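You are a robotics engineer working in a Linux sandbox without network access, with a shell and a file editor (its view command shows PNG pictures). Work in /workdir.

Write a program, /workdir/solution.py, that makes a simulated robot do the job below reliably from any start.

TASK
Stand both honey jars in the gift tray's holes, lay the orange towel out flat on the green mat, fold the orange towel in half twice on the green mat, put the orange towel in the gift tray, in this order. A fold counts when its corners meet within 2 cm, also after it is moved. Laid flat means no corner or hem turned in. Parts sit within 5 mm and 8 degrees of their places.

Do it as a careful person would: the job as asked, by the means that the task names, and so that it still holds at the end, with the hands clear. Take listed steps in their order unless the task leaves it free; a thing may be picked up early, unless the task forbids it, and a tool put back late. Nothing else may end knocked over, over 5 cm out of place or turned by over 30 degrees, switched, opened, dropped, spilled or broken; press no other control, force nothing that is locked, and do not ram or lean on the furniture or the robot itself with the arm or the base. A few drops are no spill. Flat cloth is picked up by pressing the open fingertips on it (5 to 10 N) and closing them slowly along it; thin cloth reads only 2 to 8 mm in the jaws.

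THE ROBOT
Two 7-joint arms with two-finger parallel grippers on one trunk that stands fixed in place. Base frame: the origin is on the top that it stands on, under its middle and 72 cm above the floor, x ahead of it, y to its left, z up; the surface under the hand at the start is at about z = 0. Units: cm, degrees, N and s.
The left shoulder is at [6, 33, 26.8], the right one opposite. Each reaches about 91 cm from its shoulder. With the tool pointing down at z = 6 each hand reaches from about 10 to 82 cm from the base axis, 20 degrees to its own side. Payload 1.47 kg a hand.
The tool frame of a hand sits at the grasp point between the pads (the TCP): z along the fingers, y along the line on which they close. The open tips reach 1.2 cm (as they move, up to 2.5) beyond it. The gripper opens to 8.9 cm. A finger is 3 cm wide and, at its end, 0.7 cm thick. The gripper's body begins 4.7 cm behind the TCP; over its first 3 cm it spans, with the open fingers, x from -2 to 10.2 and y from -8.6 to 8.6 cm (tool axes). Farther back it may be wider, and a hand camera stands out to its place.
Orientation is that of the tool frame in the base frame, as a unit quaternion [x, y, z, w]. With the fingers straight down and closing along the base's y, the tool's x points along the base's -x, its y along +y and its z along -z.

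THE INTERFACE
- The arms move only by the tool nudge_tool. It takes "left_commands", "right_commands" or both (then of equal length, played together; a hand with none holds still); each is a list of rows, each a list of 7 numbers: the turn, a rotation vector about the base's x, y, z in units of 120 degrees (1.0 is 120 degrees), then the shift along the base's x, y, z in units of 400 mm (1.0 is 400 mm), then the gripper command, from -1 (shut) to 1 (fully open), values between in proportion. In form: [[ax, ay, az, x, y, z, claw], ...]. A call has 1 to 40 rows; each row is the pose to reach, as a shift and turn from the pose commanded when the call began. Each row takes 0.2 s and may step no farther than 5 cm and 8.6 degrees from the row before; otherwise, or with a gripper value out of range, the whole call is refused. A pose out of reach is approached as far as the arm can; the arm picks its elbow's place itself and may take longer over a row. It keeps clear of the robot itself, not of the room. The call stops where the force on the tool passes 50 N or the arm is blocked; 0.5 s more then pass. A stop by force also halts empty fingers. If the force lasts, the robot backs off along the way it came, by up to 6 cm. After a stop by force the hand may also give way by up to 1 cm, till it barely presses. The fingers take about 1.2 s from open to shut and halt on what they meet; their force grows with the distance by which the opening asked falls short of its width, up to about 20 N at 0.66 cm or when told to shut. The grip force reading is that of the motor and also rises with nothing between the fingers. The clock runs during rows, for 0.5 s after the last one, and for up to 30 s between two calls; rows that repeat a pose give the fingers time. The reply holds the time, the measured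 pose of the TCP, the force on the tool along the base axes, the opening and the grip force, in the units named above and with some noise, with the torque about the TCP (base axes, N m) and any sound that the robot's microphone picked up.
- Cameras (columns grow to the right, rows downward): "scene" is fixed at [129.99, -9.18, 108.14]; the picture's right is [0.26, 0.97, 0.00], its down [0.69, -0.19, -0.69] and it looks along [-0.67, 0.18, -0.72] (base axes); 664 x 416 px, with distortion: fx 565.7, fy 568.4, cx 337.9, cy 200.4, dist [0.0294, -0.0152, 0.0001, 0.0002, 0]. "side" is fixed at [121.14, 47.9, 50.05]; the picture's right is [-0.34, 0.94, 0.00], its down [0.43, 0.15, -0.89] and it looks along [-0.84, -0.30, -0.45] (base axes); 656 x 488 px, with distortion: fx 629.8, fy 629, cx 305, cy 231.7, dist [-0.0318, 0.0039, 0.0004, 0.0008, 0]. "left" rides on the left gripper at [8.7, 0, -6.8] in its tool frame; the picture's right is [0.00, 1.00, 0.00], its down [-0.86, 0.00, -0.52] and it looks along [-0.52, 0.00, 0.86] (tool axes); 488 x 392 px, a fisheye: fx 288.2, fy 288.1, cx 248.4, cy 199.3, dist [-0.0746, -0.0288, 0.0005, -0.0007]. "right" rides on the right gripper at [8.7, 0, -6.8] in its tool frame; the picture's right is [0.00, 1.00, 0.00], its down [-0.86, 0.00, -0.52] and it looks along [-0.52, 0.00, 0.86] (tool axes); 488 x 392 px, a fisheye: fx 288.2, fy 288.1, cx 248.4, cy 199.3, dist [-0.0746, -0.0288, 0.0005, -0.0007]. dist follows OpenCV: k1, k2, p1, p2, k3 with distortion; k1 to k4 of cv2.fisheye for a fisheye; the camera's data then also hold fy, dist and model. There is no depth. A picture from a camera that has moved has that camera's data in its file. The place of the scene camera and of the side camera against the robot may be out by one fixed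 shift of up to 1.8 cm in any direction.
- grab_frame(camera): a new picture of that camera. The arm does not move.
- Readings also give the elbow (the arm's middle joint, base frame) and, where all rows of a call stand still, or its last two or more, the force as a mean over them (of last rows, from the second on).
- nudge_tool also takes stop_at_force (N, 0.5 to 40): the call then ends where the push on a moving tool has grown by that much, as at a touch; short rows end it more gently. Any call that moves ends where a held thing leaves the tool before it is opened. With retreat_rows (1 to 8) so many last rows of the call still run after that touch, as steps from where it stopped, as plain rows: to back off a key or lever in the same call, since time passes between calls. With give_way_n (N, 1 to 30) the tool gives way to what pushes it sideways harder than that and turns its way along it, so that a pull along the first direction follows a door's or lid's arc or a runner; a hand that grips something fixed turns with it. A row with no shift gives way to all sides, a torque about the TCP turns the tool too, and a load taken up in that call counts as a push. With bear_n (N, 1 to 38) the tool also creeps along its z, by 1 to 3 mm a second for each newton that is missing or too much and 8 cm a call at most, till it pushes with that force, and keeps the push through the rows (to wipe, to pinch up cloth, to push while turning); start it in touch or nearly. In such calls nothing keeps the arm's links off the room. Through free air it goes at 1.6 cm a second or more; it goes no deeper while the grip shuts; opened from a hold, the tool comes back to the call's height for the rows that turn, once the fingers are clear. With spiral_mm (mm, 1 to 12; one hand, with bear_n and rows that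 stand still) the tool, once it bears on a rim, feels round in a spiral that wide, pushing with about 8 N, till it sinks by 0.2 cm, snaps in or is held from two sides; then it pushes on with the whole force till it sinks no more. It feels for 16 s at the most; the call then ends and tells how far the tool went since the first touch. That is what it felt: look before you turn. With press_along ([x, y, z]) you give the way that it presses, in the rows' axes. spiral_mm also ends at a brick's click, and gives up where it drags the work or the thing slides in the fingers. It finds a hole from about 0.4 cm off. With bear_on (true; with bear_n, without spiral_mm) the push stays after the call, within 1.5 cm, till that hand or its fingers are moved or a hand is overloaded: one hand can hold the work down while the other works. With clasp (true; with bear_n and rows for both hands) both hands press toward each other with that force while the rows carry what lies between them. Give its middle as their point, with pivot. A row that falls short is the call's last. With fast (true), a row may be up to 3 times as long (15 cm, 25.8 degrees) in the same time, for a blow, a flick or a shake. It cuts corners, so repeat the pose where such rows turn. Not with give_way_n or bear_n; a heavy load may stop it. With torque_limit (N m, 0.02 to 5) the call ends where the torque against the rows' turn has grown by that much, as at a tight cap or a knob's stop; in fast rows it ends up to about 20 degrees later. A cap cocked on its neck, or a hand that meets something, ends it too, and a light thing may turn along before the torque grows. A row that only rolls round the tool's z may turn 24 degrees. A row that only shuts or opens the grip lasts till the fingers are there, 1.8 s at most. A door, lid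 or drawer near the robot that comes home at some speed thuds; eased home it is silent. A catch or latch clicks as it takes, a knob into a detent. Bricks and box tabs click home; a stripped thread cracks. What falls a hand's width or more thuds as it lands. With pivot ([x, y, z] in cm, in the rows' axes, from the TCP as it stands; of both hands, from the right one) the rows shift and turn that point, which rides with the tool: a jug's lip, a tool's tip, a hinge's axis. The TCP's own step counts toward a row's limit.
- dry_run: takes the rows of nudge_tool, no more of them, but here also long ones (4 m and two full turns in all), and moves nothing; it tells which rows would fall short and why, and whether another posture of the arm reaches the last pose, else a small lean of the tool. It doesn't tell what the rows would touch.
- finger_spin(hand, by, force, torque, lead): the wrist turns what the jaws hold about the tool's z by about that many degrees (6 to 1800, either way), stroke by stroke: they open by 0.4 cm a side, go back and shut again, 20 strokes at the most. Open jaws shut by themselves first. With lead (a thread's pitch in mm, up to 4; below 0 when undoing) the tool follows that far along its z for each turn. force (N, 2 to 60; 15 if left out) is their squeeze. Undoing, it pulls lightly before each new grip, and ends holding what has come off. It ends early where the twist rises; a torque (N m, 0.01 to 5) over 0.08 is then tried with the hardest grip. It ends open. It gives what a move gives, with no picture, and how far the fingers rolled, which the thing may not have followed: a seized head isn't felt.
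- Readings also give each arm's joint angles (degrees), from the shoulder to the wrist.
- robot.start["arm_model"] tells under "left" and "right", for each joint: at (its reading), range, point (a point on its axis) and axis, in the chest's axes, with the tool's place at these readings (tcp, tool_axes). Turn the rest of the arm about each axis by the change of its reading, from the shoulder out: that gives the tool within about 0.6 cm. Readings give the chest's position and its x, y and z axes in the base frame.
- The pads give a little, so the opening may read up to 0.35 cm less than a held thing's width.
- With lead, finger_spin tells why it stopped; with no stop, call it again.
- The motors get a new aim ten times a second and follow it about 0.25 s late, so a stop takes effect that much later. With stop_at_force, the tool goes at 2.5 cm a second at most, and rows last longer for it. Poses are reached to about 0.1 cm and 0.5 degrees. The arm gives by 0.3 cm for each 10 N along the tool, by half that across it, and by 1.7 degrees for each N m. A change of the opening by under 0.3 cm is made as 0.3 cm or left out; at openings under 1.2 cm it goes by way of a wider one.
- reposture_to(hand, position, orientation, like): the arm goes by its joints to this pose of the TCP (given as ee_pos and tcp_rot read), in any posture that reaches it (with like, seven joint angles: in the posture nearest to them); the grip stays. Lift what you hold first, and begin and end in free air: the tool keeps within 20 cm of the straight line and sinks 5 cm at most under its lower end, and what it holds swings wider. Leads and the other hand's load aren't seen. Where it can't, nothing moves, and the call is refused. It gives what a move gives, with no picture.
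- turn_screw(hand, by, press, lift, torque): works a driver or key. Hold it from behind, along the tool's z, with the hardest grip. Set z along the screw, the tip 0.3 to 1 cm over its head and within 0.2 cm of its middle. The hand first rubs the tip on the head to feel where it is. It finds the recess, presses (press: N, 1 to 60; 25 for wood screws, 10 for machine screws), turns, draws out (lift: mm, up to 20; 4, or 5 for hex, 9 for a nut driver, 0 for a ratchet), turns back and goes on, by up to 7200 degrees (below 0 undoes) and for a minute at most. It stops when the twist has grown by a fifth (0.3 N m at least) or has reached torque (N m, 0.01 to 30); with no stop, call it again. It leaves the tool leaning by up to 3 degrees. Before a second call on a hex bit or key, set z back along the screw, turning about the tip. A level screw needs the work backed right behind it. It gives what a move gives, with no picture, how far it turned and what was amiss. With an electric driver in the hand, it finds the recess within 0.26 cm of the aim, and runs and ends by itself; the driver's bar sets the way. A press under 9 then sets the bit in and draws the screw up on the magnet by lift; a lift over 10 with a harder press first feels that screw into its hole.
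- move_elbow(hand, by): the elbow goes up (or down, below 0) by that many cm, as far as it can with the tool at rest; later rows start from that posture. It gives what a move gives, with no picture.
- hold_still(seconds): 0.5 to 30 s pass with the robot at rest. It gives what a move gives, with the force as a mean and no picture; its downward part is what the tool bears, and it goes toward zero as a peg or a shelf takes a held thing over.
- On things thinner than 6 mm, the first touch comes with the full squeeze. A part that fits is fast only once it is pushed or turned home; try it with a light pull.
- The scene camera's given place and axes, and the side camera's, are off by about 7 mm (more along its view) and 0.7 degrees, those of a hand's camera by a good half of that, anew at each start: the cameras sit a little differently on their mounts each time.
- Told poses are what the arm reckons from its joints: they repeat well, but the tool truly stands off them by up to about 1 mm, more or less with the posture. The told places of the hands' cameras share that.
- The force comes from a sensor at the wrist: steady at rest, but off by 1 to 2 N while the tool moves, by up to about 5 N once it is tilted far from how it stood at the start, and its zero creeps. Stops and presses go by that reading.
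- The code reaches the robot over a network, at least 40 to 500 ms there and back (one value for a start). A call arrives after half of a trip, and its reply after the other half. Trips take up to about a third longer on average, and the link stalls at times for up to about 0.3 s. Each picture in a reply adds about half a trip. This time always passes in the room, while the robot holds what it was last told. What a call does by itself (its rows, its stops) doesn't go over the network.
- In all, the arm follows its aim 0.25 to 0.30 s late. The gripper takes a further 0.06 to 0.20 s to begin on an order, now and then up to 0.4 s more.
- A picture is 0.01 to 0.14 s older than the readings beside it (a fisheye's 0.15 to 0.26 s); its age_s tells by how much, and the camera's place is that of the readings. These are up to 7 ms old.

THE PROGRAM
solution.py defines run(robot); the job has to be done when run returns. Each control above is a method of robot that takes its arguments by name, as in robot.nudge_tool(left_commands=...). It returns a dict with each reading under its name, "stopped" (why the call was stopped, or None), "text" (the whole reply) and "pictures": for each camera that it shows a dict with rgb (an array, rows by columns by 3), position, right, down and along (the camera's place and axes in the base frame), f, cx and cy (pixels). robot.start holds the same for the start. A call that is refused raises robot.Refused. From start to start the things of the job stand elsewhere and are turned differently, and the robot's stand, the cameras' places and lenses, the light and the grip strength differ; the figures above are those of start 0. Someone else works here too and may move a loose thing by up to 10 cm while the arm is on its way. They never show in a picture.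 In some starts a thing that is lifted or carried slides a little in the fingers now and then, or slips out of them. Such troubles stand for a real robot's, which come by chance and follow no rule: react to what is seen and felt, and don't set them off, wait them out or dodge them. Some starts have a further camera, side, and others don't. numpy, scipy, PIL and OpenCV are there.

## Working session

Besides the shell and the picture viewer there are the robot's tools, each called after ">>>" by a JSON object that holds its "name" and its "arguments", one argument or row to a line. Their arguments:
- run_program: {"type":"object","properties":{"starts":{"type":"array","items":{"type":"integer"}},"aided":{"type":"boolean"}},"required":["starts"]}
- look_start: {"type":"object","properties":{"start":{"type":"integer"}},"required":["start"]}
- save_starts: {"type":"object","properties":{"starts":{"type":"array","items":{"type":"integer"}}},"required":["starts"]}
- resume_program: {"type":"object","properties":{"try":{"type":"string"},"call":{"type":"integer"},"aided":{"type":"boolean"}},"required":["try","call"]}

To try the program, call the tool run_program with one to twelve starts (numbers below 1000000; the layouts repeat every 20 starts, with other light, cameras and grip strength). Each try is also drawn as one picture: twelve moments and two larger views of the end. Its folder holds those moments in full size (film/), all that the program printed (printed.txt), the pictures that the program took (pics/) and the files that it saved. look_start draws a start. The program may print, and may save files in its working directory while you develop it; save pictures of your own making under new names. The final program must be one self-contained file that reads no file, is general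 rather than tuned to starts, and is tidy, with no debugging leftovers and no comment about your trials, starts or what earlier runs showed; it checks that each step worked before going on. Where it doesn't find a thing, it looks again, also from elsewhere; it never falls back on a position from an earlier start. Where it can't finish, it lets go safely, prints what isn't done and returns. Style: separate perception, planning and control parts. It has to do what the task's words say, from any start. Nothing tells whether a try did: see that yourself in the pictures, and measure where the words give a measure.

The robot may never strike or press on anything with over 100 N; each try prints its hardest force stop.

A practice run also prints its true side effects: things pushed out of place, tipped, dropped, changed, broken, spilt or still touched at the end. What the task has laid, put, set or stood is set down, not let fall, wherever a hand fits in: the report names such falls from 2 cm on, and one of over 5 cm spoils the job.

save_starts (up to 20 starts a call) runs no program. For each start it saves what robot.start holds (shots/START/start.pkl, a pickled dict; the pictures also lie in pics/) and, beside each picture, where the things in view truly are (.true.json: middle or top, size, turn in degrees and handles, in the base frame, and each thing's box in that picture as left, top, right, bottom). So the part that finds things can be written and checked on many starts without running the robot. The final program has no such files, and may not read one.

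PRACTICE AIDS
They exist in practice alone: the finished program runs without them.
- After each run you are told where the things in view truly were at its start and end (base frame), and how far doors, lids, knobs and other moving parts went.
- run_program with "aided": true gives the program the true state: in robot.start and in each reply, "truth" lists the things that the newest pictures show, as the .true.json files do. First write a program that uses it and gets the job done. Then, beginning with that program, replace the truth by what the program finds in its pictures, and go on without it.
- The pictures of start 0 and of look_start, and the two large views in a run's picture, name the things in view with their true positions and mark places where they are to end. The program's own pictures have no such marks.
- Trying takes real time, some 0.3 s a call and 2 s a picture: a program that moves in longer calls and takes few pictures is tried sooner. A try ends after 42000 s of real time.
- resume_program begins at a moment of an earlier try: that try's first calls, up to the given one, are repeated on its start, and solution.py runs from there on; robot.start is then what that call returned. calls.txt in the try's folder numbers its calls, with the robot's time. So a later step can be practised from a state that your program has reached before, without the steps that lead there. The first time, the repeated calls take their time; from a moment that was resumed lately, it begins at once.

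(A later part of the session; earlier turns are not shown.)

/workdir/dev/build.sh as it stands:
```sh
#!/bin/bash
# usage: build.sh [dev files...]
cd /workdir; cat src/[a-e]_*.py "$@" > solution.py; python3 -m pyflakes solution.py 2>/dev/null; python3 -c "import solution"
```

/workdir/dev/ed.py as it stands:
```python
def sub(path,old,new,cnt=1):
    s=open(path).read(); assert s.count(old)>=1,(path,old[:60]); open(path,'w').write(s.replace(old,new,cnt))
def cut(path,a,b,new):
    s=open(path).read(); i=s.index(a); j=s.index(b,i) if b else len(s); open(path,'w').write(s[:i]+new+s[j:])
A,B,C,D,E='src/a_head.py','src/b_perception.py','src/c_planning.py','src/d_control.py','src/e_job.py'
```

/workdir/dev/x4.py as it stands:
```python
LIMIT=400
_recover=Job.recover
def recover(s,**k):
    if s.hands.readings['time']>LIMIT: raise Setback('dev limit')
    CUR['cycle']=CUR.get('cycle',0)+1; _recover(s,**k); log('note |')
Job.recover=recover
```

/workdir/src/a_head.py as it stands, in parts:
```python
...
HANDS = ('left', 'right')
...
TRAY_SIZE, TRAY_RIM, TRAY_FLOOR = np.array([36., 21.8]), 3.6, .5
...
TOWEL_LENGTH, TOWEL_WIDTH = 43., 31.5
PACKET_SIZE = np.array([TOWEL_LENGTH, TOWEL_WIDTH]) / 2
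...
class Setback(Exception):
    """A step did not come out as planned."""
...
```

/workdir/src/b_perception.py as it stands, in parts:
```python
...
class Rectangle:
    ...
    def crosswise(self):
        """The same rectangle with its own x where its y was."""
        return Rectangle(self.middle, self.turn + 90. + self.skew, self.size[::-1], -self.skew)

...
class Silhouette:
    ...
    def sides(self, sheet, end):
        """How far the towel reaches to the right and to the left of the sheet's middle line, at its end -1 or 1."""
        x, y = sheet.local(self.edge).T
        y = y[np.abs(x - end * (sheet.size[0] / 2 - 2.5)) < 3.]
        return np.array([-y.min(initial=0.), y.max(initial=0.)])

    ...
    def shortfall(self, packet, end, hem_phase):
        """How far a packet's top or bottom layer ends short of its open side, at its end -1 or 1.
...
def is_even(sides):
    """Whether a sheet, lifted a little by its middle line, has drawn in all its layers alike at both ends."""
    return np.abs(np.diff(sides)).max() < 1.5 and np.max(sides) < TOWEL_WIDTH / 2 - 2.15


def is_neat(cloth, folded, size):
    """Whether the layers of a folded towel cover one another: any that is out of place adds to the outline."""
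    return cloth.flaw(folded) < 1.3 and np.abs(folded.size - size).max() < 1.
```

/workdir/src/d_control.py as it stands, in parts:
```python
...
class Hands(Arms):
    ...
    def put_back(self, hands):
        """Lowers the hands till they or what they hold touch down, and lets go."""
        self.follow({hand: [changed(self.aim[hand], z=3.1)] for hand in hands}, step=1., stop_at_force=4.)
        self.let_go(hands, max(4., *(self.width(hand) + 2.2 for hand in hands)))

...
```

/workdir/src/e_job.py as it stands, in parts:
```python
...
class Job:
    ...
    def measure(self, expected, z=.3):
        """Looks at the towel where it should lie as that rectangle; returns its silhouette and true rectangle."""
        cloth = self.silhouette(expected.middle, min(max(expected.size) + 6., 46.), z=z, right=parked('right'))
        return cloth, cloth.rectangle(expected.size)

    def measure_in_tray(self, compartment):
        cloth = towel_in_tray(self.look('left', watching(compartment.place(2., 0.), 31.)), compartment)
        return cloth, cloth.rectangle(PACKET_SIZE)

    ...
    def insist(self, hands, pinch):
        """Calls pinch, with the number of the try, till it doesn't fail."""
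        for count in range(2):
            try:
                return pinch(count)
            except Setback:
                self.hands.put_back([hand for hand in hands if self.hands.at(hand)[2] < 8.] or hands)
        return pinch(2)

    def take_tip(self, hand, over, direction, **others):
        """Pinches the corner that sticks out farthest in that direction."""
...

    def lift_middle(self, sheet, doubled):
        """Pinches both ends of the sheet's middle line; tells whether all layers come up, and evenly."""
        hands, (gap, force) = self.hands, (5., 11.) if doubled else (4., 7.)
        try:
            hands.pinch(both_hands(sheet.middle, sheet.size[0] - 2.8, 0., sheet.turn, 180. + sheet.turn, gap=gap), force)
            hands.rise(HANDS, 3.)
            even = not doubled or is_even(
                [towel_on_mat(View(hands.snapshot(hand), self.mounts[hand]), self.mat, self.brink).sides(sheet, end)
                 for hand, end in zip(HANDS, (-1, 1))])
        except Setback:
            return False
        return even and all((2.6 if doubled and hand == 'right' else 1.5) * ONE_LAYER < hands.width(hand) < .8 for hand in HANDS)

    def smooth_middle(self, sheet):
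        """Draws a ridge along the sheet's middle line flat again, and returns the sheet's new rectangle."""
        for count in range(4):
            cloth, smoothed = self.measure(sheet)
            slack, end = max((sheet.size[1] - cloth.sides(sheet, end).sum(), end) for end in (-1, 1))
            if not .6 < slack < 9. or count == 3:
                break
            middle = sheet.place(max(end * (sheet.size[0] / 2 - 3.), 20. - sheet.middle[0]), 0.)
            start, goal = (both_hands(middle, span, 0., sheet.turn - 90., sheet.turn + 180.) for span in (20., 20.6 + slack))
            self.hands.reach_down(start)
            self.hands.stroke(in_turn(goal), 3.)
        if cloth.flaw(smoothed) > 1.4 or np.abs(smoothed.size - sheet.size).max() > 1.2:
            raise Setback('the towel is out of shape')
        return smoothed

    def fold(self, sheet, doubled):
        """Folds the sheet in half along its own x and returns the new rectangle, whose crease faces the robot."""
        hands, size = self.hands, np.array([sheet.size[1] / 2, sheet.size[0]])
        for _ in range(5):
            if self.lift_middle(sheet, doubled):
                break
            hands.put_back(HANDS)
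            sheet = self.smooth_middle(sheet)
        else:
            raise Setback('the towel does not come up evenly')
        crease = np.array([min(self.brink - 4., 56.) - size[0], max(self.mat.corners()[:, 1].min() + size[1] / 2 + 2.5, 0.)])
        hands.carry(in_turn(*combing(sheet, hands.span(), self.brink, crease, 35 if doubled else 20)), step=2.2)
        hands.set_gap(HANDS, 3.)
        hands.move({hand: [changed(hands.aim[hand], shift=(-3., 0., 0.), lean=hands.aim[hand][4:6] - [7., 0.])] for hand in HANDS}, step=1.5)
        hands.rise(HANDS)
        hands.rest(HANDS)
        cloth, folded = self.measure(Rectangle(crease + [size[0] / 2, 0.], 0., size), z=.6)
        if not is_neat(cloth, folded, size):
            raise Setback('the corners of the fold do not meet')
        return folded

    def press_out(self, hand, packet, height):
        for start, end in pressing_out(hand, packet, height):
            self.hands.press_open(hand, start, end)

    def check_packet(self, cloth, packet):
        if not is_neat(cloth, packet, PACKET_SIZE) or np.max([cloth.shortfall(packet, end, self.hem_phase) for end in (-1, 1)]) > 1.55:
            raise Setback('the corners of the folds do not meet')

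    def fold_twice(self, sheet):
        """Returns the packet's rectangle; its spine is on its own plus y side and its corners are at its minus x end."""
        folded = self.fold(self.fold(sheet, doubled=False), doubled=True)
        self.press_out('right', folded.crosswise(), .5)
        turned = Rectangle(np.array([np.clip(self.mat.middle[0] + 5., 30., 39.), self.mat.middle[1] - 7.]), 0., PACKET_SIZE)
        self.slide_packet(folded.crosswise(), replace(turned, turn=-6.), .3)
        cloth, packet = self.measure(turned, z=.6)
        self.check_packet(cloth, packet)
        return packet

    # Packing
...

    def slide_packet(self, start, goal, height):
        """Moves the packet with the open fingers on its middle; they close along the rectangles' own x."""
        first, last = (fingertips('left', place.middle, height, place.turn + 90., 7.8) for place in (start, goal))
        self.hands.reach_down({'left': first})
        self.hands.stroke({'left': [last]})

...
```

```bash
cd /workdir && python3 - <<'EOF'
exec(open('dev/ed.py').read())
sub(B,"""    \"\"\"Whether a sheet, lifted a little by its middle line, has drawn in all its layers alike at both ends.\"\"\"
    return np.abs(np.diff(sides)).max() < 1.5 and np.max(sides) < TOWEL_WIDTH / 2 - 2.15
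""","""    \"\"\"Whether a doubled sheet, lifted a little by its middle line, has drawn in all its layers alike at both ends.\"\"\"
    return np.abs(np.diff(sides)).max() < 1.5 and np.all(np.max(sides, axis=1) < TOWEL_WIDTH / 2 - np.array([.75, 2.15]))
""")
sub(B,"""def is_neat(cloth, folded, size):""","""def hems_meet(cloth, folded):
    \"\"\"Whether the short hems of a towel folded once lie on one another: else it is longer, or wider at their end.\"\"\"
    length = max(cloth.sides(folded.crosswise(), end).sum() for end in (-1, 1))
    return 2 * length < TOWEL_LENGTH + 1.5 and cloth.sides(folded, 1).sum() < TOWEL_WIDTH + 1.6


def is_neat(cloth, folded, size):""")
sub(E,"def lift_middle(self, sheet, doubled):","def lift_middle(self, sheet, doubled, inset):")
sub(E,"sheet.size[0] - 2.8, 0.","sheet.size[0] - 2 * inset, 0.")
sub(E,"""        for _ in range(5):
            if self.lift_middle(sheet, doubled):
                break
            hands.put_back(HANDS)
            sheet = self.smooth_middle(sheet)
        else:""","""        for count in range(3):
            if count:
                sheet = self.smooth_middle(sheet)
            if self.lift_middle(sheet, doubled, (1.6 if doubled else 1.4) + .4 * count):
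                break
            hands.put_back(HANDS)
        else:""")
sub(E,"(20., 20.6 + slack)","(20., 21.5 + slack)")
sub(E,"if not is_neat(cloth, folded, size):\n            raise Setback('the corners of the fold do","if not (is_neat(cloth, folded, size) and (doubled or hems_meet(cloth, folded))):\n            raise Setback('the corners of the fold do")
EOF
grep -n "check_packet" src/e_job.py; cat dev/y4.py | head -80
```

```text
387:    def check_packet(self, cloth, packet):
398:        self.check_packet(cloth, packet)
435:        self.check_packet(cloth, packet)

# ---- resume harness: each queue entry is a python snippet
def say(*a): log('>',*a)
def restore(name):
    import glob
    d=pickle.load(open(sorted(glob.glob(f'/workdir/keep/{name}/*.pkl'))[-1],'rb'))
    J.mounts,J.mat,J.tray,J.brink=d['mounts'],Rectangle(**d['mat']),Rectangle(**d['tray']),d['brink']
def _run(robot):
    Q=json.load(open('/workdir/dev/queue.json')); P=Q.pop(0); json.dump(Q,open('/workdir/dev/queue.json','w'))
    J=globals()['J']=Job(robot); H=globals()['H']=J.hands; H.call('hold_still',seconds=.5)
    try: exec(P,globals())
    except Setback as e: say('!!',e)
def TC(): return np.array(tw()['own_corners'])
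def show(tag):
    C=TC(); say(tag,'spread %.1f'%max(np.linalg.norm(a-b) for a in C for b in C),'at',C[3,:2],str(np.round(C-[*C[3,:2],0],1).tolist()).replace(' ',''),'w %.2f %.2f'%(H.width('left'),H.width('right')))
def P2(): 
    C=TC()[:,:2].mean(0); return Rectangle(C+[-7.5,10.7],0.,np.array([15.75,21.5]))
def jog(outer,gap,by,force=2.,y=1.8,hand='right',roll=0.,steps=2):
    C=TC(); edge=C[:,0].max(); at=np.array([edge+outer-gap/2,C[:,1].mean()+y])
    H.reach_down({hand:fingertips(hand,at,.4,270. if hand=='right' else 90.,gap,lean=(roll,0.)),})
    for k in range(steps):
        g=H.aim[hand][6]; H.follow({hand:[changed(H.aim[hand],gap=x) for x in np.linspace(g,g-by/steps,3)]},bear_n=force,press_along=[0,0,-1]); show('jog')
    H.rise([hand]); show('up')
def flat():
    C=TC()[:,:2]; cloth,R=J.measure(Rectangle(C.mean(0),0.,np.array([31.5,43.])))
    u=(C[0]-C[1]+C[3]-C[2])/2; v=(C[0]-C[3]+C[1]-C[2])/2
    say('flat',fmt(R),'true shear %.1f'%np.degrees(np.arcsin(unit(u)@unit(v))),'diag %.1f %.1f'%(np.linalg.norm(C[0]-C[2]),np.linalg.norm(C[1]-C[3]))); return R
def unshear(R,by,force=4.):
    s=-np.sign(R.skew); a,b=R.place(-12*s,17),R.place(12*s,-17); d=unit(b-a)
    yaw=nearest_turn(bearing(d)+90,180.)
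    H.reach_down({'left':fingertips('left',a,0.,yaw),'right':fingertips('right',b,0.,yaw)})
    H.follow({h:[H.aim[h]]*3+[changed(H.aim[h],shift=(*(k*d*by/2),0.))]*2 for h,k in zip(HANDS,(-1,1))},step=.3,bear_n=force,press_along=[0,0,-1])
    C=TC(); say('pulled diag %.1f %.1f'%(np.linalg.norm(C[0]-C[2]),np.linalg.norm(C[1]-C[3])),H.readings['left_wrist_force'],H.readings['right_wrist_force'])
    H.rise(HANDS)
def sweep(h,y=1.8,hand='right',x0=-18.,x1=1.,roll=0.):
    C=TC(); edge=C[:,0].max(); Y=C[:,1].mean()+y
    a,b=(fingertips(hand,(edge+x,Y),h,270. if hand=='right' else 90.,0.,lean=(roll,0.)) for x in (x0,x1))
    H.reach_down({hand:a}); H.move({hand:[a,(a*2+b)/3]},step=.8); show('third'); H.move({hand:[b]},step=.8); H.rise([hand]); show('swept top %.1f'%tw()['top_z'])
def pull(by,x=-7.,y=1.8,hand='right',yaw=270.,gap=3.8,up=1.):
    C=TC(); edge=C[:,0].max(); Y=C[:,1].mean()+y
    H.reach_down({hand:fingertips(hand,(edge+x,Y),.4,yaw,gap)})
    H.follow({hand:[changed(H.aim[hand],gap=g) for g in np.linspace(gap,1.3,7)]},bear_n=5.); H.set_gap([hand],0.); show('pinched')
    H.move({hand:[raised(H.aim[hand],up),changed(H.aim[hand],shift=(by,0,up)),changed(H.aim[hand],shift=(by,0,.3))]},step=.8); show('pulled')
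    H.let_go([hand],3.); show('free top %.1f'%tw()['top_z'])
def endview():
    C=TC(); H.picture('right',watching((C[:,0].max()-8.,C[:,1].mean()-16.),8.,90.,-24.))
def part(g0,g1,force,x0=1.4,y=2.,hand='right',yaw=90.):
    C=TC(); spine=C[:,0].max()-15.6; Y=C[:,1].mean()+y
    H.reach_down({hand:fingertips(hand,(spine+x0+g0/2,Y),.5,yaw,g0)}); p=H.aim[hand]
    H.follow({hand:[p]*3+[changed(p,gap=g,shift=((g-g0)/2,0,0)) for g in np.linspace(g0,g1,7)]},bear_n=force,press_along=[0,0,-1]); show('parted')
    H.rise([hand]); show('up top %.1f'%tw()['top_z'])
def ready():
    global CP,RD
    P=J.measure(P2(),.6)[1]; CP=compartment_of(J.tray); RD=Rectangle(CP.place(0.,-33.),CP.turn,PACKET_SIZE)
    J.slide_packet(replace(P,turn=P.turn+90.),RD,.3); show('turned')
def spine():
    global CP,RD
    CP=compartment_of(J.tray); RD=Rectangle(CP.place(0.,-33.),CP.turn,PACKET_SIZE)
    P=J.measure(RD,.6)[1]; say(fmt(P)); return P.place(0.,P.size[1]/2),heading(P.turn+90.)
def scoop2(way,force=4.,rise=.2):
    S,o=spine(); poses=[on_inner_finger(S-d*o,o,r,g) for d,r,g in way]; h='left'
    H.reach_down({h:poses[0]})
    for p in poses:
        H.follow({h:list(np.linspace(H.aim[h],p,3))},turn=4.,bear_n=force,press_along=[0,0,-1]); show('s'); H.snapshot(h)
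    H.follow({h:[changed(raised(H.aim[h],rise),gap=0.)]*2}); H.rise([h],1.); show('shut'); H.snapshot(h)
def finish():
    H.carry({'left':over_the_rim(CP)},step=2.); show('in'); H.let_go(['left'],3.); show('free'); J.look('left',watching(CP.middle,29.))
def under(xy,o,roll,gap,z=.15):
    p=pose(xy,z,bearing(o)+90.,-roll*o,gap)
    p[:3]-=orientation(p).apply([0,-gap/2-.7,np.interp(gap,[4.,5.,6.,7.,8.],[2.5,2.4,2.25,2.,1.65])]); return p
def arch(S,o,g1=4.,force=5.,inset=1.3,g0=7.8):
    h='left'; H.reach_down({h:fingertips(h,S-inset*o,.5,bearing(o)+180.,g0)})
    H.follow({h:[changed(H.aim[h],gap=g) for g in np.linspace(g0,g1,7)]},bear_n=force); show('arched')
    H.follow({h:[raised(H.aim[h],.4)]+[changed(raised(H.aim[h],z),gap=g1+1.) for z in (.6,.8,1.,6.)]},step=2.); show('up top %.1f'%tw()['top_z']); H.snapshot(h)
def clamp(S,o,roll=42.,gap=5.,depth=2.5):
    h='left'; H.reach_down({h:under(S+1.5*o,o,roll,gap)}); H.snapshot(h)
    say(H.follow({h:[under(S+1.5*o,o,roll,gap),under(S-depth*o,o,roll,gap)]},step=.8,stop_at_force=5.)); H.snapshot(h)
    H.move({h:[under(S-depth*o,o,roll,g,.15+(gap-g)*.15) for g in np.linspace(gap,0.,8)]}); show('shut'); H.snapshot(h)
def clamp2(S,o,way,gap=4.):
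    h='left'; P=[under(S-d*o,o,r,gap,z) for d,z,r in way]; H.reach_down({h:P[0]}); H.move({h:[P[0]]})
```

```bash
cd /workdir && python3 - <<'EOF'
exec(open('dev/ed.py').read())
cut(E,"    def check_packet(self","    def fold_twice","""    def corners_meet(self, cloth, packet):
        return is_neat(cloth, packet, PACKET_SIZE) and np.max([cloth.shortfall(packet, end, self.hem_phase) for end in (-1, 1)]) < 1.55

""")
sub(E,"""        cloth, packet = self.measure(turned, z=.6)
        self.check_packet(cloth, packet)
        return packet
""","""        for count in range(2):
            cloth, packet = self.measure(turned, z=.6)
            if self.corners_meet(cloth, packet):
                return packet
            if count or np.abs(packet.size - PACKET_SIZE).max() > 2.5:
                raise Setback('the corners of the folds do not meet')
            self.press_out('left', packet, .5)
""")
cut(E,"        for count in range(4):\n            cloth, packet = self.measure_in_tray","    def slide_packet","""        for count in range(5):
            cloth, packet = self.measure_in_tray(compartment)
            askew, smooth = compartment.turn - packet.turn, count > 0 and self.corners_meet(cloth, packet)
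            if smooth and (count > 2 or np.linalg.norm(packet.middle - compartment.middle) < .35 and abs(askew) < 4.5):
                return
            if count > 2 or np.abs(packet.size - PACKET_SIZE).max() > 2.5:
                raise Setback('the towel does not lie neatly in the tray')
            if not smooth:
                self.press_out('left', packet, TRAY_FLOOR + .5)
            self.slide_packet(packet, replace(compartment, turn=compartment.turn + np.clip(askew, -4., 4.)), TRAY_FLOOR + .3)

""")
sub(E,"for count in range(5):\n            cloth, packet = self.measure_in_tray","for count in range(4):\n            cloth, packet = self.measure_in_tray")
EOF
sed -i 's/^LIMIT=.*/LIMIT=600/' dev/x4.py; dev/build.sh dev/trace.py dev/x4.py; df -h /workdir | tail -1; du -sh keep runs
```

```text
/dev/vda        252G  3.2G   78G   4% /
146M	keep
1.4G	runs
```

>>> {"name": "run_program", "arguments": {
  "starts": [120,121,122,123,125,127,128,129,131,132,134,136],
  "aided": true
}}

```text
start 120: the program ran to its end; ended at 1173 s after 489 calls; force stops 0; side effects: none; picture: runs/102_start120/film.png
truly, at the start (base frame, cm): little honey jar middle [42.1, 20.3, 3.8], turned 66.0 degrees; little honey jar middle [42.7, 30.6, 3.8], turned 115.0 degrees; orange towel middle [49.5, -22.0, 2.1], its own corners [[38.7, -31.2, 0.6], [40.2, -22.8, 0.1], [61.4, -16.7, 0.7], [45.2, -26.2, 5.6]], 20% lying open; green mat top [40.0, 10.5, 0.0], turned 90.0 degrees; gift tray top [47.5, 48.0, 0.5], turned 90.0 degrees; gift tray middle [44.0, 48.0, 1.8], turned 90.0 degrees
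truly, at the end (base frame, cm): little honey jar middle [30.0, 40.8, 4.3], turned 90.0 degrees; little honey jar middle [30.0, 54.8, 4.3], turned -153.0 degrees; orange towel middle [46.4, 48.3, 1.4], its own corners [[36.9, 40.9, 0.8], [41.3, 37.6, 0.6], [38.0, 39.9, 2.1], [37.6, 40.5, 1.6]], 24% lying open; green mat top [40.0, 10.5, 0.0], turned 90.0 degrees; gift tray top [47.5, 48.0, 0.5], turned 90.0 degrees; gift tray middle [44.0, 48.0, 1.8], turned 90.0 degrees
Not done, because dev limit: lay the towel flat, fold it twice and put it in the tray

start 121: the program ran to its end; ended at 796 s after 321 calls; force stops 0; side effects: none; picture: runs/102_start121/film.png
truly, at the start (base frame, cm): little honey jar middle [32.7, 19.0, 3.8], turned 65.0 degrees; little honey jar middle [39.1, 28.3, 3.8], turned 114.0 degrees; orange towel middle [44.5, -22.0, 2.1], its own corners [[33.7, -31.2, 0.6], [35.2, -22.8, 0.1], [56.4, -16.7, 0.7], [40.2, -26.2, 5.6]], 20% lying open; green mat top [35.0, 10.5, 0.0], turned 90.0 degrees; gift tray top [42.5, 48.0, 0.5], turned 90.0 degrees; gift tray middle [39.0, 48.0, 1.8], turned 90.0 degrees
truly, at the end (base frame, cm): little honey jar middle [24.8, 40.9, 4.3], turned 115.0 degrees; little honey jar middle [25.0, 55.0, 4.3], turned 157.0 degrees; orange towel middle [35.7, 1.6, 1.4], its own corners [[45.1, 9.1, 0.1], [43.6, -2.0, 0.1], [33.2, 1.5, 2.7], [28.2, 5.4, 0.5]], 16% lying open; green mat top [35.0, 10.5, 0.0], turned 90.0 degrees; gift tray top [42.5, 48.0, 0.5], turned 90.0 degrees; gift tray middle [39.0, 48.0, 1.8], turned 90.0 degrees
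Not done, because dev limit: lay the towel flat, fold it twice and put it in the tray

start 122: the program ran to its end; ended at 668 s after 245 calls; force stops 0; side effects: none; picture: runs/102_start122/film.png
truly, at the start (base frame, cm): little honey jar middle [45.1, 14.2, 3.8], turned 58.0 degrees; little honey jar middle [41.0, 26.5, 3.8], turned 93.0 degrees; orange towel middle [49.5, -27.0, 2.1], its own corners [[38.7, -36.2, 0.6], [40.2, -27.8, 0.1], [61.4, -21.7, 0.7], [45.2, -31.2, 5.6]], 20% lying open; green mat top [40.0, 5.5, 0.0], turned 90.0 degrees; gift tray top [47.5, 43.0, 0.5], turned 90.0 degrees; gift tray middle [44.0, 43.0, 1.8], turned 90.0 degrees
truly, at the end (base frame, cm): little honey jar middle [29.8, 35.7, 4.3], turned 91.0 degrees; little honey jar middle [29.9, 49.8, 4.3], turned 138.0 degrees; orange towel middle [40.4, 6.5, 0.2], its own corners [[25.6, -15.6, 1.2], [56.4, -13.9, 0.1], [55.6, 28.5, 0.1], [24.2, 25.9, 0.1]], 97% lying open; green mat top [40.0, 5.5, 0.0], turned 90.0 degrees; gift tray top [47.5, 43.0, 0.5], turned 90.0 degrees; gift tray middle [44.0, 43.0, 1.8], turned 90.0 degrees
Not done, because dev limit: lay the towel flat, fold it twice and put it in the tray

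start 123: the program ran to its end; ended at 736 s after 309 calls; force stops 0; side effects: none; picture: runs/102_start123/film.png
truly, at the start (base frame, cm): little honey jar middle [41.7, 14.4, 3.8], turned 93.0 degrees; little honey jar middle [40.9, 25.3, 3.8], turned 125.0 degrees; orange towel middle [49.5, -27.0, 2.1], its own corners [[38.7, -36.2, 0.6], [40.2, -27.8, 0.1], [61.4, -21.7, 0.7], [45.2, -31.2, 5.6]], 20% lying open; green mat top [40.0, 5.5, 0.0], turned 90.0 degrees; gift tray top [47.5, 43.0, 0.5], turned 90.0 degrees; gift tray middle [44.0, 43.0, 1.8], turned 90.0 degrees
truly, at the end (base frame, cm): little honey jar middle [29.9, 50.1, 4.3], turned 171.0 degrees; little honey jar middle [29.7, 36.1, 4.3], turned 144.0 degrees; orange towel middle [47.1, 43.5, 0.9], its own corners [[36.7, 36.6, 0.6], [37.1, 36.2, 1.2], [36.5, 36.1, 1.0], [36.3, 36.2, 0.9]], 27% lying open; green mat top [40.0, 5.5, 0.0], turned 90.0 degrees; gift tray top [47.5, 43.0, 0.5], turned 90.0 degrees; gift tray middle [44.0, 43.0, 1.8], turned 90.0 degrees

start 125: the program ran to its end; ended at 741 s after 282 calls; force stops 0; side effects: none; picture: runs/102_start125/film.png
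truly, at the start (base frame, cm): little honey jar middle [44.4, 11.8, 3.8], turned 92.0 degrees; little honey jar middle [42.7, 20.5, 3.8], turned 116.0 degrees; orange towel middle [49.5, -27.0, 2.1], its own corners [[38.7, -36.2, 0.6], [40.2, -27.8, 0.1], [61.4, -21.7, 0.7], [45.2, -31.2, 5.6]], 20% lying open; green mat top [40.0, 5.5, 0.0], turned 90.0 degrees; gift tray top [47.5, 43.0, 0.5], turned 90.0 degrees; gift tray middle [44.0, 43.0, 1.8], turned 90.0 degrees
truly, at the end (base frame, cm): little honey jar middle [29.8, 50.3, 4.3], turned 171.0 degrees; little honey jar middle [29.8, 36.2, 4.3], turned 143.0 degrees; orange towel middle [39.0, -2.6, 0.4], its own corners [[29.5, -11.5, 0.6], [29.6, -11.3, 0.5], [29.5, -10.8, 0.1], [29.5, -9.8, 2.5]], 27% lying open; green mat top [40.0, 5.5, 0.0], turned 90.0 degrees; gift tray top [47.5, 43.0, 0.5], turned 90.0 degrees; gift tray middle [44.0, 43.0, 1.8], turned 90.0 degrees
Not done, because dev limit: lay the towel flat, fold it twice and put it in the tray

start 127: the program ran to its end; ended at 775 s after 292 calls; force stops 0; side effects: none; picture: runs/102_start127/film.png
truly, at the start (base frame, cm): little honey jar middle [20.7, 20.6, 3.8], turned 114.0 degrees; little honey jar middle [23.7, 31.7, 3.8], turned 69.0 degrees; orange towel middle [29.5, -17.0, 2.1], its own corners [[18.7, -26.2, 0.6], [20.3, -17.8, 0.1], [41.4, -11.7, 0.7], [25.2, -21.2, 5.6]], 20% lying open; green mat top [20.0, 15.5, 0.0], turned 90.0 degrees; gift tray top [27.5, 53.0, 0.5], turned 90.0 degrees; gift tray middle [24.0, 53.0, 1.8], turned 90.0 degrees
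truly, at the end (base frame, cm): little honey jar middle [9.8, 60.0, 4.3], turned -124.0 degrees; little honey jar middle [9.8, 46.0, 4.3], turned 133.0 degrees; orange towel middle [28.5, 15.3, 0.2], its own corners [[44.1, 37.1, 0.3], [12.9, 36.0, 0.1], [13.2, -6.6, 0.1], [44.3, -5.9, 0.5]], 99% lying open; green mat top [20.0, 15.5, 0.0], turned 90.0 degrees; gift tray top [27.5, 53.0, 0.5], turned 90.0 degrees; gift tray middle [24.0, 53.0, 1.8], turned 90.0 degrees
Not done, because dev limit: lay the towel flat, fold it twice and put it in the tray

start 128: the program ran to its end; ended at 803 s after 301 calls; force stops 0; side effects: none; picture: runs/102_start128/film.png
truly, at the start (base frame, cm): little honey jar middle [33.8, 18.6, 3.8], turned 128.0 degrees; little honey jar middle [35.5, 29.6, 3.8], turned 92.0 degrees; orange towel middle [44.5, -22.0, 2.1], its own corners [[33.7, -31.2, 0.6], [35.2, -22.8, 0.1], [56.4, -16.7, 0.7], [40.2, -26.2, 5.6]], 20% lying open; green mat top [35.0, 10.5, 0.0], turned 90.0 degrees; gift tray top [42.5, 48.0, 0.5], turned 90.0 degrees; gift tray middle [39.0, 48.0, 1.8], turned 90.0 degrees
truly, at the end (base frame, cm): little honey jar middle [24.8, 41.1, 4.3], turned 177.0 degrees; little honey jar middle [24.8, 55.1, 4.3], turned -167.0 degrees; orange towel middle [38.3, 11.4, 0.1], its own corners [[53.3, 33.4, 0.1], [22.4, 30.7, 0.9], [23.3, -10.1, 0.1], [54.4, -9.8, 0.1]], 97% lying open; green mat top [35.0, 10.5, 0.0], turned 90.0 degrees; gift tray top [42.5, 48.0, 0.5], turned 90.0 degrees; gift tray middle [39.0, 48.0, 1.8], turned 90.0 degrees
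Not done, because dev limit: lay the towel flat, fold it twice and put it in the tray

start 129: the program ran to its end; ended at 1048 s after 385 calls; force stops 0; side effects: none; picture: runs/102_start129/film.png
truly, at the start (base frame, cm): little honey jar middle [31.9, 21.9, 3.8], turned 71.0 degrees; little honey jar middle [35.3, 31.6, 3.8], turned 54.0 degrees; orange towel middle [39.5, -17.0, 2.1], its own corners [[28.7, -26.2, 0.6], [30.3, -17.8, 0.1], [51.4, -11.7, 0.7], [35.2, -21.2, 5.6]], 20% lying open; green mat top [30.0, 15.5, 0.0], turned 90.0 degrees; gift tray top [37.5, 53.0, 0.5], turned 90.0 degrees; gift tray middle [34.0, 53.0, 1.8], turned 90.0 degrees
truly, at the end (base frame, cm): little honey jar middle [19.7, 46.1, 4.3], turned 138.0 degrees; little honey jar middle [19.8, 60.1, 4.3], turned 7.0 degrees; orange towel middle [36.2, 52.2, 1.5], its own corners [[27.1, 44.8, 0.7], [26.7, 45.2, 1.0], [27.1, 46.9, 2.0], [27.0, 45.1, 0.6]], 18% lying open; green mat top [30.0, 15.5, 0.0], turned 90.0 degrees; gift tray top [37.5, 53.0, 0.5], turned 90.0 degrees; gift tray middle [34.0, 53.0, 1.8], turned 90.0 degrees
Not done, because dev limit: lay the towel flat, fold it twice and put it in the tray

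start 131: the program ran to its end; ended at 1068 s after 406 calls; force stops 1, the hardest at 54 N; side effects: none; picture: runs/102_start131/film.png
truly, at the start (base frame, cm): little honey jar middle [34.2, 24.0, 3.8], turned 64.0 degrees; little honey jar middle [38.9, 32.5, 3.8], turned 115.0 degrees; orange towel middle [44.5, -17.0, 2.1], its own corners [[33.7, -26.2, 0.6], [35.3, -17.8, 0.1], [56.4, -11.7, 0.7], [40.2, -21.2, 5.6]], 20% lying open; green mat top [35.0, 15.5, 0.0], turned 90.0 degrees; gift tray top [42.5, 53.0, 0.5], turned 90.0 degrees; gift tray middle [39.0, 53.0, 1.8], turned 90.0 degrees
truly, at the end (base frame, cm): little honey jar middle [24.8, 46.1, 4.3], turned 116.0 degrees; little honey jar middle [24.8, 60.0, 4.3], turned 156.0 degrees; orange towel middle [42.0, 52.6, 1.4], its own corners [[33.4, 44.2, 0.6], [33.6, 44.3, 2.5], [33.7, 45.8, 2.5], [33.2, 44.8, 0.6]], 18% lying open; green mat top [35.0, 15.5, 0.0], turned 90.0 degrees; gift tray top [42.5, 53.0, 0.5], turned 90.0 degrees; gift tray middle [39.0, 53.0, 1.8], turned 90.0 degrees
Not done, because dev limit: lay the towel flat, fold it twice and put it in the tray

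start 132: the program ran to its end; ended at 802 s after 329 calls; force stops 0; side effects: none; picture: runs/102_start132/film.png
truly, at the start (base frame, cm): little honey jar middle [43.3, 15.0, 3.8], turned 74.0 degrees; little honey jar middle [38.2, 25.1, 3.8], turned 78.0 degrees; orange towel middle [49.5, -27.0, 2.1], its own corners [[38.7, -36.2, 0.6], [40.2, -27.8, 0.1], [61.4, -21.7, 0.7], [45.2, -31.2, 5.6]], 20% lying open; green mat top [40.0, 5.5, 0.0], turned 90.0 degrees; gift tray top [47.5, 43.0, 0.5], turned 90.0 degrees; gift tray middle [44.0, 43.0, 1.8], turned 90.0 degrees
truly, at the end (base frame, cm): little honey jar middle [29.3, 49.9, 4.3], turned -174.0 degrees; little honey jar middle [29.5, 35.9, 4.3], turned 86.0 degrees; orange towel middle [46.3, -0.3, 0.4], its own corners [[51.3, -10.7, 2.6], [51.9, -11.1, 0.1], [54.0, -10.4, 0.1], [54.2, -10.5, 0.6]], 27% lying open; green mat top [40.0, 5.5, 0.0], turned 90.0 degrees; gift tray top [47.2, 42.7, 0.5], turned 89.0 degrees; gift tray middle [43.8, 42.7, 1.8], turned 89.0 degrees
Not done, because dev limit: lay the towel flat, fold it twice and put it in the tray

start 134: the program ran to its end; ended at 615 s after 249 calls; force stops 0; side effects: none; picture: runs/102_start134/film.png
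truly, at the start (base frame, cm): little honey jar middle [32.8, 25.5, 3.8], turned 64.0 degrees; little honey jar middle [39.9, 36.0, 3.8], turned 54.0 degrees; orange towel middle [44.5, -17.0, 2.1], its own corners [[33.7, -26.2, 0.6], [35.3, -17.8, 0.1], [56.4, -11.7, 0.7], [40.2, -21.2, 5.6]], 20% lying open; green mat top [35.0, 15.5, 0.0], turned 90.0 degrees; gift tray top [42.5, 53.0, 0.5], turned 90.0 degrees; gift tray middle [39.0, 53.0, 1.8], turned 90.0 degrees
truly, at the end (base frame, cm): little honey jar middle [25.0, 45.8, 4.3], turned 114.0 degrees; little honey jar middle [25.0, 59.9, 4.3], turned 103.0 degrees; orange towel middle [41.4, 53.9, 1.0], its own corners [[31.0, 47.2, 0.6], [31.5, 46.5, 1.5], [31.1, 46.3, 1.3], [30.5, 46.7, 0.8]], 25% lying open; green mat top [35.0, 15.5, 0.0], turned 90.0 degrees; gift tray top [42.5, 53.0, 0.5], turned 90.0 degrees; gift tray middle [39.0, 53.0, 1.8], turned 90.0 degrees

start 136: the program ran to its end; ended at 733 s after 288 calls; force stops 0; side effects: none; picture: runs/102_start136/film.png
truly, at the start (base frame, cm): little honey jar middle [20.8, 20.2, 3.8], turned 124.0 degrees; little honey jar middle [23.8, 37.1, 3.8], turned 96.0 degrees; orange towel middle [29.5, -17.0, 2.1], its own corners [[18.7, -26.2, 0.6], [20.3, -17.8, 0.1], [41.4, -11.7, 0.7], [25.2, -21.2, 5.6]], 20% lying open; green mat top [20.0, 15.5, 0.0], turned 90.0 degrees; gift tray top [27.5, 53.0, 0.5], turned 90.0 degrees; gift tray middle [24.0, 53.0, 1.8], turned 90.0 degrees
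truly, at the end (base frame, cm): little honey jar middle [9.8, 60.1, 4.3], turned -114.0 degrees; little honey jar middle [9.8, 46.1, 4.3], turned 157.0 degrees; orange towel middle [25.3, 13.7, 0.2], its own corners [[43.6, 32.1, 0.1], [14.3, 34.8, 0.2], [12.4, -5.4, 0.2], [36.3, -10.2, 0.1]], 89% lying open; green mat top [20.0, 15.5, 0.0], turned 90.0 degrees; gift tray top [27.5, 53.0, 0.5], turned 90.0 degrees; gift tray middle [24.0, 53.0, 1.8], turned 90.0 degrees
Not done, because dev limit: lay the towel flat, fold it twice and put it in the tray
```

```bash
cd /workdir; python3 dev/s.py 102
```

```text
120: !!take_jar:not in the fingers@87 RIGHT_JAR w80 t3 w36 tr t0 w40 S45 t3 w36/32 S36 [20.8x42.4 f0.7 o0.83@290] [31.6x43.1 f0.9 o1.00@315] Rr iron [31.5x43.1 f0.5 o1.00@340] SPREAD w28/24 Rl Rr [21.5x32.0 f0.4 F1=1.1,0.5@390] <10.7,10.9> <10.8,10.9> <16.1,16.1> w36/52 <12.8,12.> <12.7,12.5> Rl [16.1x22.1 f0.7 F2=2.5@436] pr1.8 pr1.8 Rr [21.9x16.1 f0.6 F2=1.9@485] sf(1.6,-0.1) sf(0.3,0.7) pr2.0 pr1.6 [22.0x16.1 f0.7 F2=1.6@506] sf(1.3,0.0) sf(0.3,0.7) [22.0x16.1 f0.7 F2=1.6@515] w96 ta1.7 [17.8x16.0 f1.0 F2=1.6@567] !!pack:neatly in the tray@567 Rl keep 
    [17.8x15.9 f1.1 F2=1.6@595] w44 t20 w40 tr t0 w44 S42 t0 w36/28 S35 [23.0x38.0 f1.8 o0.69@748] [31.5x40.8 f3.5 o0.92@774] iron iron iron iron [31.1x42.6 f0.6 o0.98@826] SPREAD w32/24 Rl Rr [21.5x31.8 f0.5 F1=1.5,0.7@874] <10.7,10.9> <10.8,10.9> <16.2,16.2> w24/112 <14.3,12.9> <13.5,13.3> UNEVEN@894 [21.5x27.2 f1.2 F1=1.3,0.4@904] <14.7,14.5> <12.7,13.5> [21.5x32.0 f0.6 F1=1.5,0.7@918] <16.,15.9> <15.8,16.9> w24/40 <13.7,12.7> <13.2,12.9> Rl [16.3x21.6 f0.9 F2=2.7@964] pr1.9 pr1.7 Rr [21.4x16.4 f0.8 F2=2.0@1012] sf(1.9,0.2) sf(0.8,0.8) pr1.9 pr1.7 [21.4x16.4 f0.8 F2=1.7@1030] sf(1.5,0.6) sf(0.8,0.8) [21.4x16.4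 f0.9 F2=1.7@1040] w48 ta1.6 [19.7x14.7 f1.7 F2=1.9@1086] pr1.8 pr1.5 [20.1x14.8 f1.3 F2=1.9@1116] pr2.0 pr4.9 [20.1x16.1 f1.6 F2=5.4@1146] pr5.5 !!press_open:thing left the tool@1162 Rl END@1173 5.5 z1
121: w72 t0 w20 tr t0 w36 S47 t0 w24/28 S40 [31.5x42.6 f0.9 o0.92@248] [31.6x43.2 f0.6 o0.99@270] Rr iron [31.5x43.2 f0.5 o0.98@297] SPREAD w28/28 Rl Rr [21.6x31.9 f0.3 F1=0.9,1.2@344] <10.9,10.9> <10.8,10.9> <16.2,16.1> w28/44 <13.,12.8> <12.8,12.8> Rl [16.2x21.9 f1.1 F2=2.3@389] pr1.9 pr1.6 Rr [21.7x16.3 f1.0 F2=1.7@440] sf(1.2,0.6) sf(0.2,0.3) [21.7x16.2 f1.0 F2=1.7@449] w64 ta1.6 [20.3x16.0 f1.6 F2=1.7@500] pr1.6 pr1.4 [20.5x15.9 f1.4 F2=1.3@530] pr1.3 pr1.3 [20.4x15.9 f1.3 F2=1.3@559] pr1.3 pr1.3 [20.4x15.9 f1.3 F2=1.3@588] !!pack:neatly in the tray@588 keep 
    [20.4x15.9 f1.3 F2=1.3@615] w40 t0 w24 tr t1 w28 S41 t0 w28/28 S37 [31.5x31.8 f2.2 o0.44@769] !!spread:did not open out@769 Rl keep END@796 17.3 z0
122: w81 t3 w29 tr t2 w43 S37 Rl keep t1 w67 tr t1 Rr t3 w104 tr !!take_long_hem:thing left the tool@308 keep 
    t7 w72 t0 w93 S43 t0 w72/23 S41 [36.6x27.7 f6.4 o0.09@438] !!spread:did not open out@438 keep 
    t0 w23 tr t3 w52 S43 t0 w23/29 S38 [23.4x42.3 f0.7 o0.81@587] [31.5x42.9 f1.0 o0.98@612] Rl Rr iron [31.1x43.1 f0.7 o0.98@642] iron [31.1x43.1 f0.9 o0.97@661] !!spread:does not lie flat@661 END@668 53.3 z0
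123: w112 t0 !!gather:thing left the tool@152 t1 !!gather:the fingers are empty@175 t0 !!gather:the fingers are empty@192 Rr keep 
    t0 !!gather:the fingers are empty@221 t0 !!gather:the fingers are empty@245 t0 !!gather:the fingers are empty@267 keep 
    t1 !!gather:the fingers are empty@296 t1 w25 t0 w28 S47 t0 w25/28 S37 [31.5x42.3 f2.1 o0.85@413] [31.4x43.0 f0.5 o0.99@436] iron iron [31.4x43.1 f0.5 o1.00@464] SPREAD w28/31 Rl Rr [21.5x31.9 f0.4 F1=1.1,0.8@513] <10.8,10.9> <10.8,10.9> <16.2,16.2> w47/47 <13.,12.7> <12.7,12.> Rl [16.2x21.8 f0.4 F2=1.6@560] pr1.5 pr1.2 Rr [21.7x16.2 f0.3 F2=1.3@609] sf(1.3,0.6) sf(0.2,0.5) [21.7x16.2 f0.3 F2=1.3@618] w53 ta1.5 [21.2x16.1 f0.6 F2=1.6@665] pr1.5 pr1.2 [21.3x16.1 f0.6 F2=1.0@697] sf(0.8,1.0) sf(0.1,-0.1) [21.3x16.0 f0.5 F2=0.9@711] sf(0.8,1.3) sf(0.1,-0.0) [21.4x16.0 f0.5 F2=0.9@725] sf(0.6,1.2) sf(0.0,-0.0) PACK Rl END@735 0.9 z1
125: w60 t3 w29 tr t1 w19 S40 t1 w24/24 S42 keep !!take_long_hem:hold a long hem@250 keep 
    t7 w60 tr t5 w29 tr t8 w29 S36 Rl keep t1 w29 tr t0 w29 S47 t0 w29/29 S35 [21.7x42.0 f2.2 o0.86@510] [31.5x43.1 f0.7 o0.98@534] iron iron iron [31.2x43.4 f0.2 o0.99@578] SPREAD w29/29 Rl Rr [21.5x32.0 f0.4 F1=1.6,3.0@628] <10.8,10.9> <10.8,10.9> <16.4,16.2> w41/48 <12.6,12.6> <12.9,12.8> Rl [16.2x22.0 f0.5 F2=3.2@672] pr2.7 pr2.6 Rr [21.9x16.2 f0.4 F2=2.8@723] sf(1.9,-0.2) sf(0.5,0.5) !!press_open:thing left the tool@732 END@740 2.6 z0
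127: w65 t5 w24 tr t1 w20 S44 t0 w24/27 S38 [31.5x39.2 f0.7 o0.69@287] [31.1x39.5 f0.3 o0.90@312] !!spread:does not lie flat@312 Rl Rr keep 
    t0 w24 t3 w27 S47 t2 w24/20 S39 [31.5x42.6 f0.9 o0.81@451] [31.5x42.9 f1.1 o0.99@475] iron iron [31.5x43.2 f0.3 o0.98@508] iron iron [31.5x43.3 f0.3 o0.98@540] !!spread:does not lie flat@540 Rl keep 
    t1 w27 t1 w27 S46 t3 w31/31 S36 [31.5x42.0 f1.0 o0.78@678] [31.5x42.9 f0.6 o0.99@702] iron iron [31.5x43.2 f0.6 o0.99@734] iron iron [31.5x43.1 f0.6 o0.99@767] !!spread:does not lie flat@767 Rl END@774 53.5 z0
128: w68 t0 !!gather:the fingers are empty@173 t0 w29 tr t0 w21 S47 t0 w32/25 S36 [31.5x42.6 f0.9 o0.88@301] [31.5x43.1 f0.6 o0.99@327] Rl Rr iron [31.1x43.0 f0.7 o0.99@356] SPREAD w25/25 Rl Rr [21.6x31.3 f0.3 F1=0.7,0.5@414] <10.9,10.8> <10.8,10.9> <15.8,15.7> w55/29 <13.,12.6> <13.8,12.9> UNEVEN@435 [21.7x26.3 f1.0 F1=0.8,0.3@447] <12.4,13.2> <13.6,13.6> [21.6x31.2 f1.0 F1=0.8,0.2@462] <15.7,16.4> <15.2,15.2> [21.6x31.8 f0.4 F1=0.7,0.4@476] <15.6,16.4> <16.1,15.8> w47/25 <12.9,12.6> <13.3,12.7> UNEVEN@497 [21.6x25.7 f0.7 F1=0.6,0.2@509] <12.8,12.7> <12.9,13.2> [21.5x30.9 f1.3 F1=0.6,0.3@524] <16.1,15.9> <14.6,15.1> [21.6x31.8 f0.3 F1=0.6,0.4@538] <16.1,16.> <15.6,16.2> w40/29 <11.1,12.5> <13.7,12.8> UNEVEN@559 !!fold:not come up evenly@566 keep 
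    t0 w32 t1 w25 S47 t0 w21/25 S38 [31.5x42.6 f2.0 o0.87@702] [31.7x43.2 f2.0 o0.98@728] iron iron iron [31.0x43.1 f1.1 o0.97@775] iron [31.1x43.2 f0.9 o0.97@794] !!spread:does not lie flat@794 Rr END@802 52.8 z0
129: !!move_jar:thing left the tool@69 RIGHT_JAR !!take_jar:not in the fingers@241 RIGHT_JAR RIGHT_JAR w141 t0 !!gather:the fingers are empty@438 t0 w29 tr t1 w29 S47 t0 w35/35 S37 [31.5x37.7 f0.9 o0.79@570] [31.7x38.7 f1.3 o0.89@597] !!spread:does not lie flat@597 Rl keep 
    t0 w35 t4 w32 S42 t0 w35/16 S38 [31.5x42.8 f1.3 o0.85@731] [31.5x42.7 f1.5 o0.98@756] iron iron [31.1x43.1 f0.5 o0.98@790] SPREAD w29/29 Rl Rr [21.5x31.7 f0.3 F1=1.3,0.3@841] <10.9,10.9> <10.7,10.9> <16.,16.> w51/56 <12.7,12.6> <12.6,12.3> Rl [16.1x22.0 f0.8 F2=2.5@892] pr2.3 pr2.1 Rr [21.8x16.2 f0.6 F2=3.3@944] sf(2.5,-0.7) sf(0.4,0.4) pr2.5 pr2.2 [21.8x16.2 f0.5 F2=2.2@967] sf(1.4,0.3) sf(0.3,0.4) [21.7x16.2 f0.5 F2=2.2@978] Rl w64 ta2.4 [16.9x14.6 f3.5 F2=2.5@1035] !!pack:neatly in the tray@1035 Rl END@1047 2.5 z1
131: w72 t0 w22 tr !!take_long_hem:thing left the tool@161 Rr keep 
    t0 w29 t0 w29 S47 t0 w25/25 S36 [31.5x42.3 f0.8 o0.86@288] [31.4x42.9 f0.5 o0.98@312] iron [31.4x43.1 f0.4 o0.98@330] SPREAD w25/29 Rl Rr [21.5x32.0 f0.4 F1=1.1,1.6@382] <10.8,10.9> <10.8,10.9> <16.2,16.2> w29/43 <13.,12.6> <13.,12.6> Rl [16.1x21.9 f1.0 F2=2.3@429] pr1.5 pr1.2 Rr [21.6x16.1 f0.9 F2=2.1@477] sf(1.9,-0.4) sf(0.5,-0.2) pr1.4 pr1.1 [21.5x16.1 f0.9 F2=1.1@498] sf(1.1,0.3) sf(0.5,-0.1) [21.6x16.1 f1.0 F2=1.1@508] Rl w61 ta1.4 [23.6x15.9 f1.5 F2=1.3@567] stop(from after the)@573 !!press_open:from after the stop)@573 Rl keep 
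    [23.2x15.9 f1.4 F2=1.3@606] w115 t0 w29 tr t0 w29 S47 t0 !!gather:the fingers are empty@745 t0 w29/32 S35 [31.5x42.2 f0.9 o0.86@792] [31.6x43.1 f0.9 o1.00@815] iron iron [31.3x43.2 f0.4 o0.99@846] SPREAD w29/29 Rl Rr [21.5x31.5 f0.3 F1=0.5,0.3@900] <10.8,10.9> <10.7,10.8> <15.9,16.1> w43/65 <12.7,12.7> <12.9,13.5> Rl [16.1x21.9 f0.3 F2=2.0@947] pr1.9 pr1.8 Rr [21.7x16.1 f0.3 F2=1.8@996] sf(1.0,1.0) sf(0.3,0.4) [21.6x16.1 f0.3 F2=1.8@1005] w65 ta2.3 [17.1x14.5 f3.2 F2=2.5@1059] !!pack:neatly in the tray@1059 Rl END@1068 2.5 z1
132: !!take_jar:not in the fingers@57 RIGHT_JAR w59 t0 !!gather:the fingers are empty@222 t0 w23 tr t0 w20 S47 !!take_long_hem:thing left the tool@296 Rr keep 
    t0 w29 S46 t0 w23/23 S34 [31.5x33.5 f2.2 o0.74@402] !!spread:did not open out@402 Rl keep 
    t1 w40 tr t0 w23 S47 t0 w23/23 S35 [21.8x42.5 f1.4 o0.83@536] [31.4x43.1 f1.3 o0.98@558] Rr Rl iron iron [31.1x43.0 f0.7 o0.97@595] SPREAD w29/29 Rl Rr [21.7x31.4 f0.3 F1=0.6,2.9@648] <10.8,10.9> <10.9,11.> <16.,16.> w49/23 <13.7,12.7> <14.3,13.7> UNEVEN@666 [21.7x26.4 f1.0 F1=1.3,2.8@677] <13.1,12.9> <13.8,13.4> [21.6x30.9 f1.1 F1=1.3,2.7@689] <16.3,15.8> <15.2,14.8> [21.7x31.9 f0.4 F1=0.7,2.9@701] <16.1,16.> <16.2,16.> w40/29 <13.,12.8> <14.9,13.9> UNEVEN@719 [21.6x28.1 f0.8 F1=1.5,2.8@730] <14.,13.9> <14.5,14.3> [21.6x31.3 f0.9 F1=1.4,2.9@742] <16.1,16.1> <15.1,15.6> [21.7x31.9 f0.3 F1=0.9,2.9@754] <16.,16.1> <15.8,16.3> w43/40 <13.3,12.4> <12.6,12.4> Rl [16.8x22.0 f1.1 F2=3.7@796] !!fold:fold do not meet@796 END@802 3.7 z0
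134: w66 t1 !!gather:the fingers are empty@154 t0 w31 tr t0 w74 S47 t0 w23/23 S35 [31.5x42.6 f0.5 o0.87@265] [31.6x43.2 f0.6 o0.99@288] iron iron [31.5x43.2 f0.4 o0.99@318] SPREAD w27/27 Rl Rr [21.5x32.1 f0.3 F1=0.9,0.9@366] <10.8,10.9> <10.8,10.9> <16.4,16.2> w20/55 <13.2,12.5> <13.1,12.2> Rl [16.1x21.7 f1.1 F2=1.6@412] pr1.4 pr1.3 Rr [21.7x16.2 f1.1 F2=1.5@461] sf(1.1,0.6) sf(0.3,-0.0) [21.7x16.2 f1.1 F2=1.5@471] w55 ta1.5 [21.1x16.1 f1.4 F2=1.4@529] pr1.4 pr1.2 [21.1x16.1 f1.2 F2=1.2@560] sf(0.3,1.6) sf(0.3,-0.3) pr1.2 pr1.3 [21.1x16.1 f1.1 F2=1.3@592] sf(0.2,1.2) sf(0.2,-0.1) [21.1x16.1 f1.1 F2=1.2@606] sf(0.2,1.1) sf(0.2,-0.2) PACK Rl END@615 1.2 z1
136: w80 t0 w20 tr t0 w32 S47 t0 w16/28 S40 [31.5x42.5 f0.8 o0.81@271] [31.4x42.8 f0.8 o0.99@293] iron iron [31.3x43.0 f0.6 o0.98@324] iron [31.3x43.0 f0.5 o0.98@343] !!spread:does not lie flat@343 Rl keep 
    t0 w24 t0 w28 S43 t2 w36/28 S40 !!spread:where it should be@465 Rl keep 
    t5 w28 tr t2 Rr t1 w28 tr t0 w28 S45 t0 w16/28 S37 [31.5x42.3 f1.7 o0.73@654] [28.5x42.6 f1.9 o0.88@678] iron iron [28.4x42.9 f2.0 o0.89@708] iron [28.3x43.0 f1.8 o0.89@726] !!spread:does not lie flat@726 Rl END@733 50.1 z0
```

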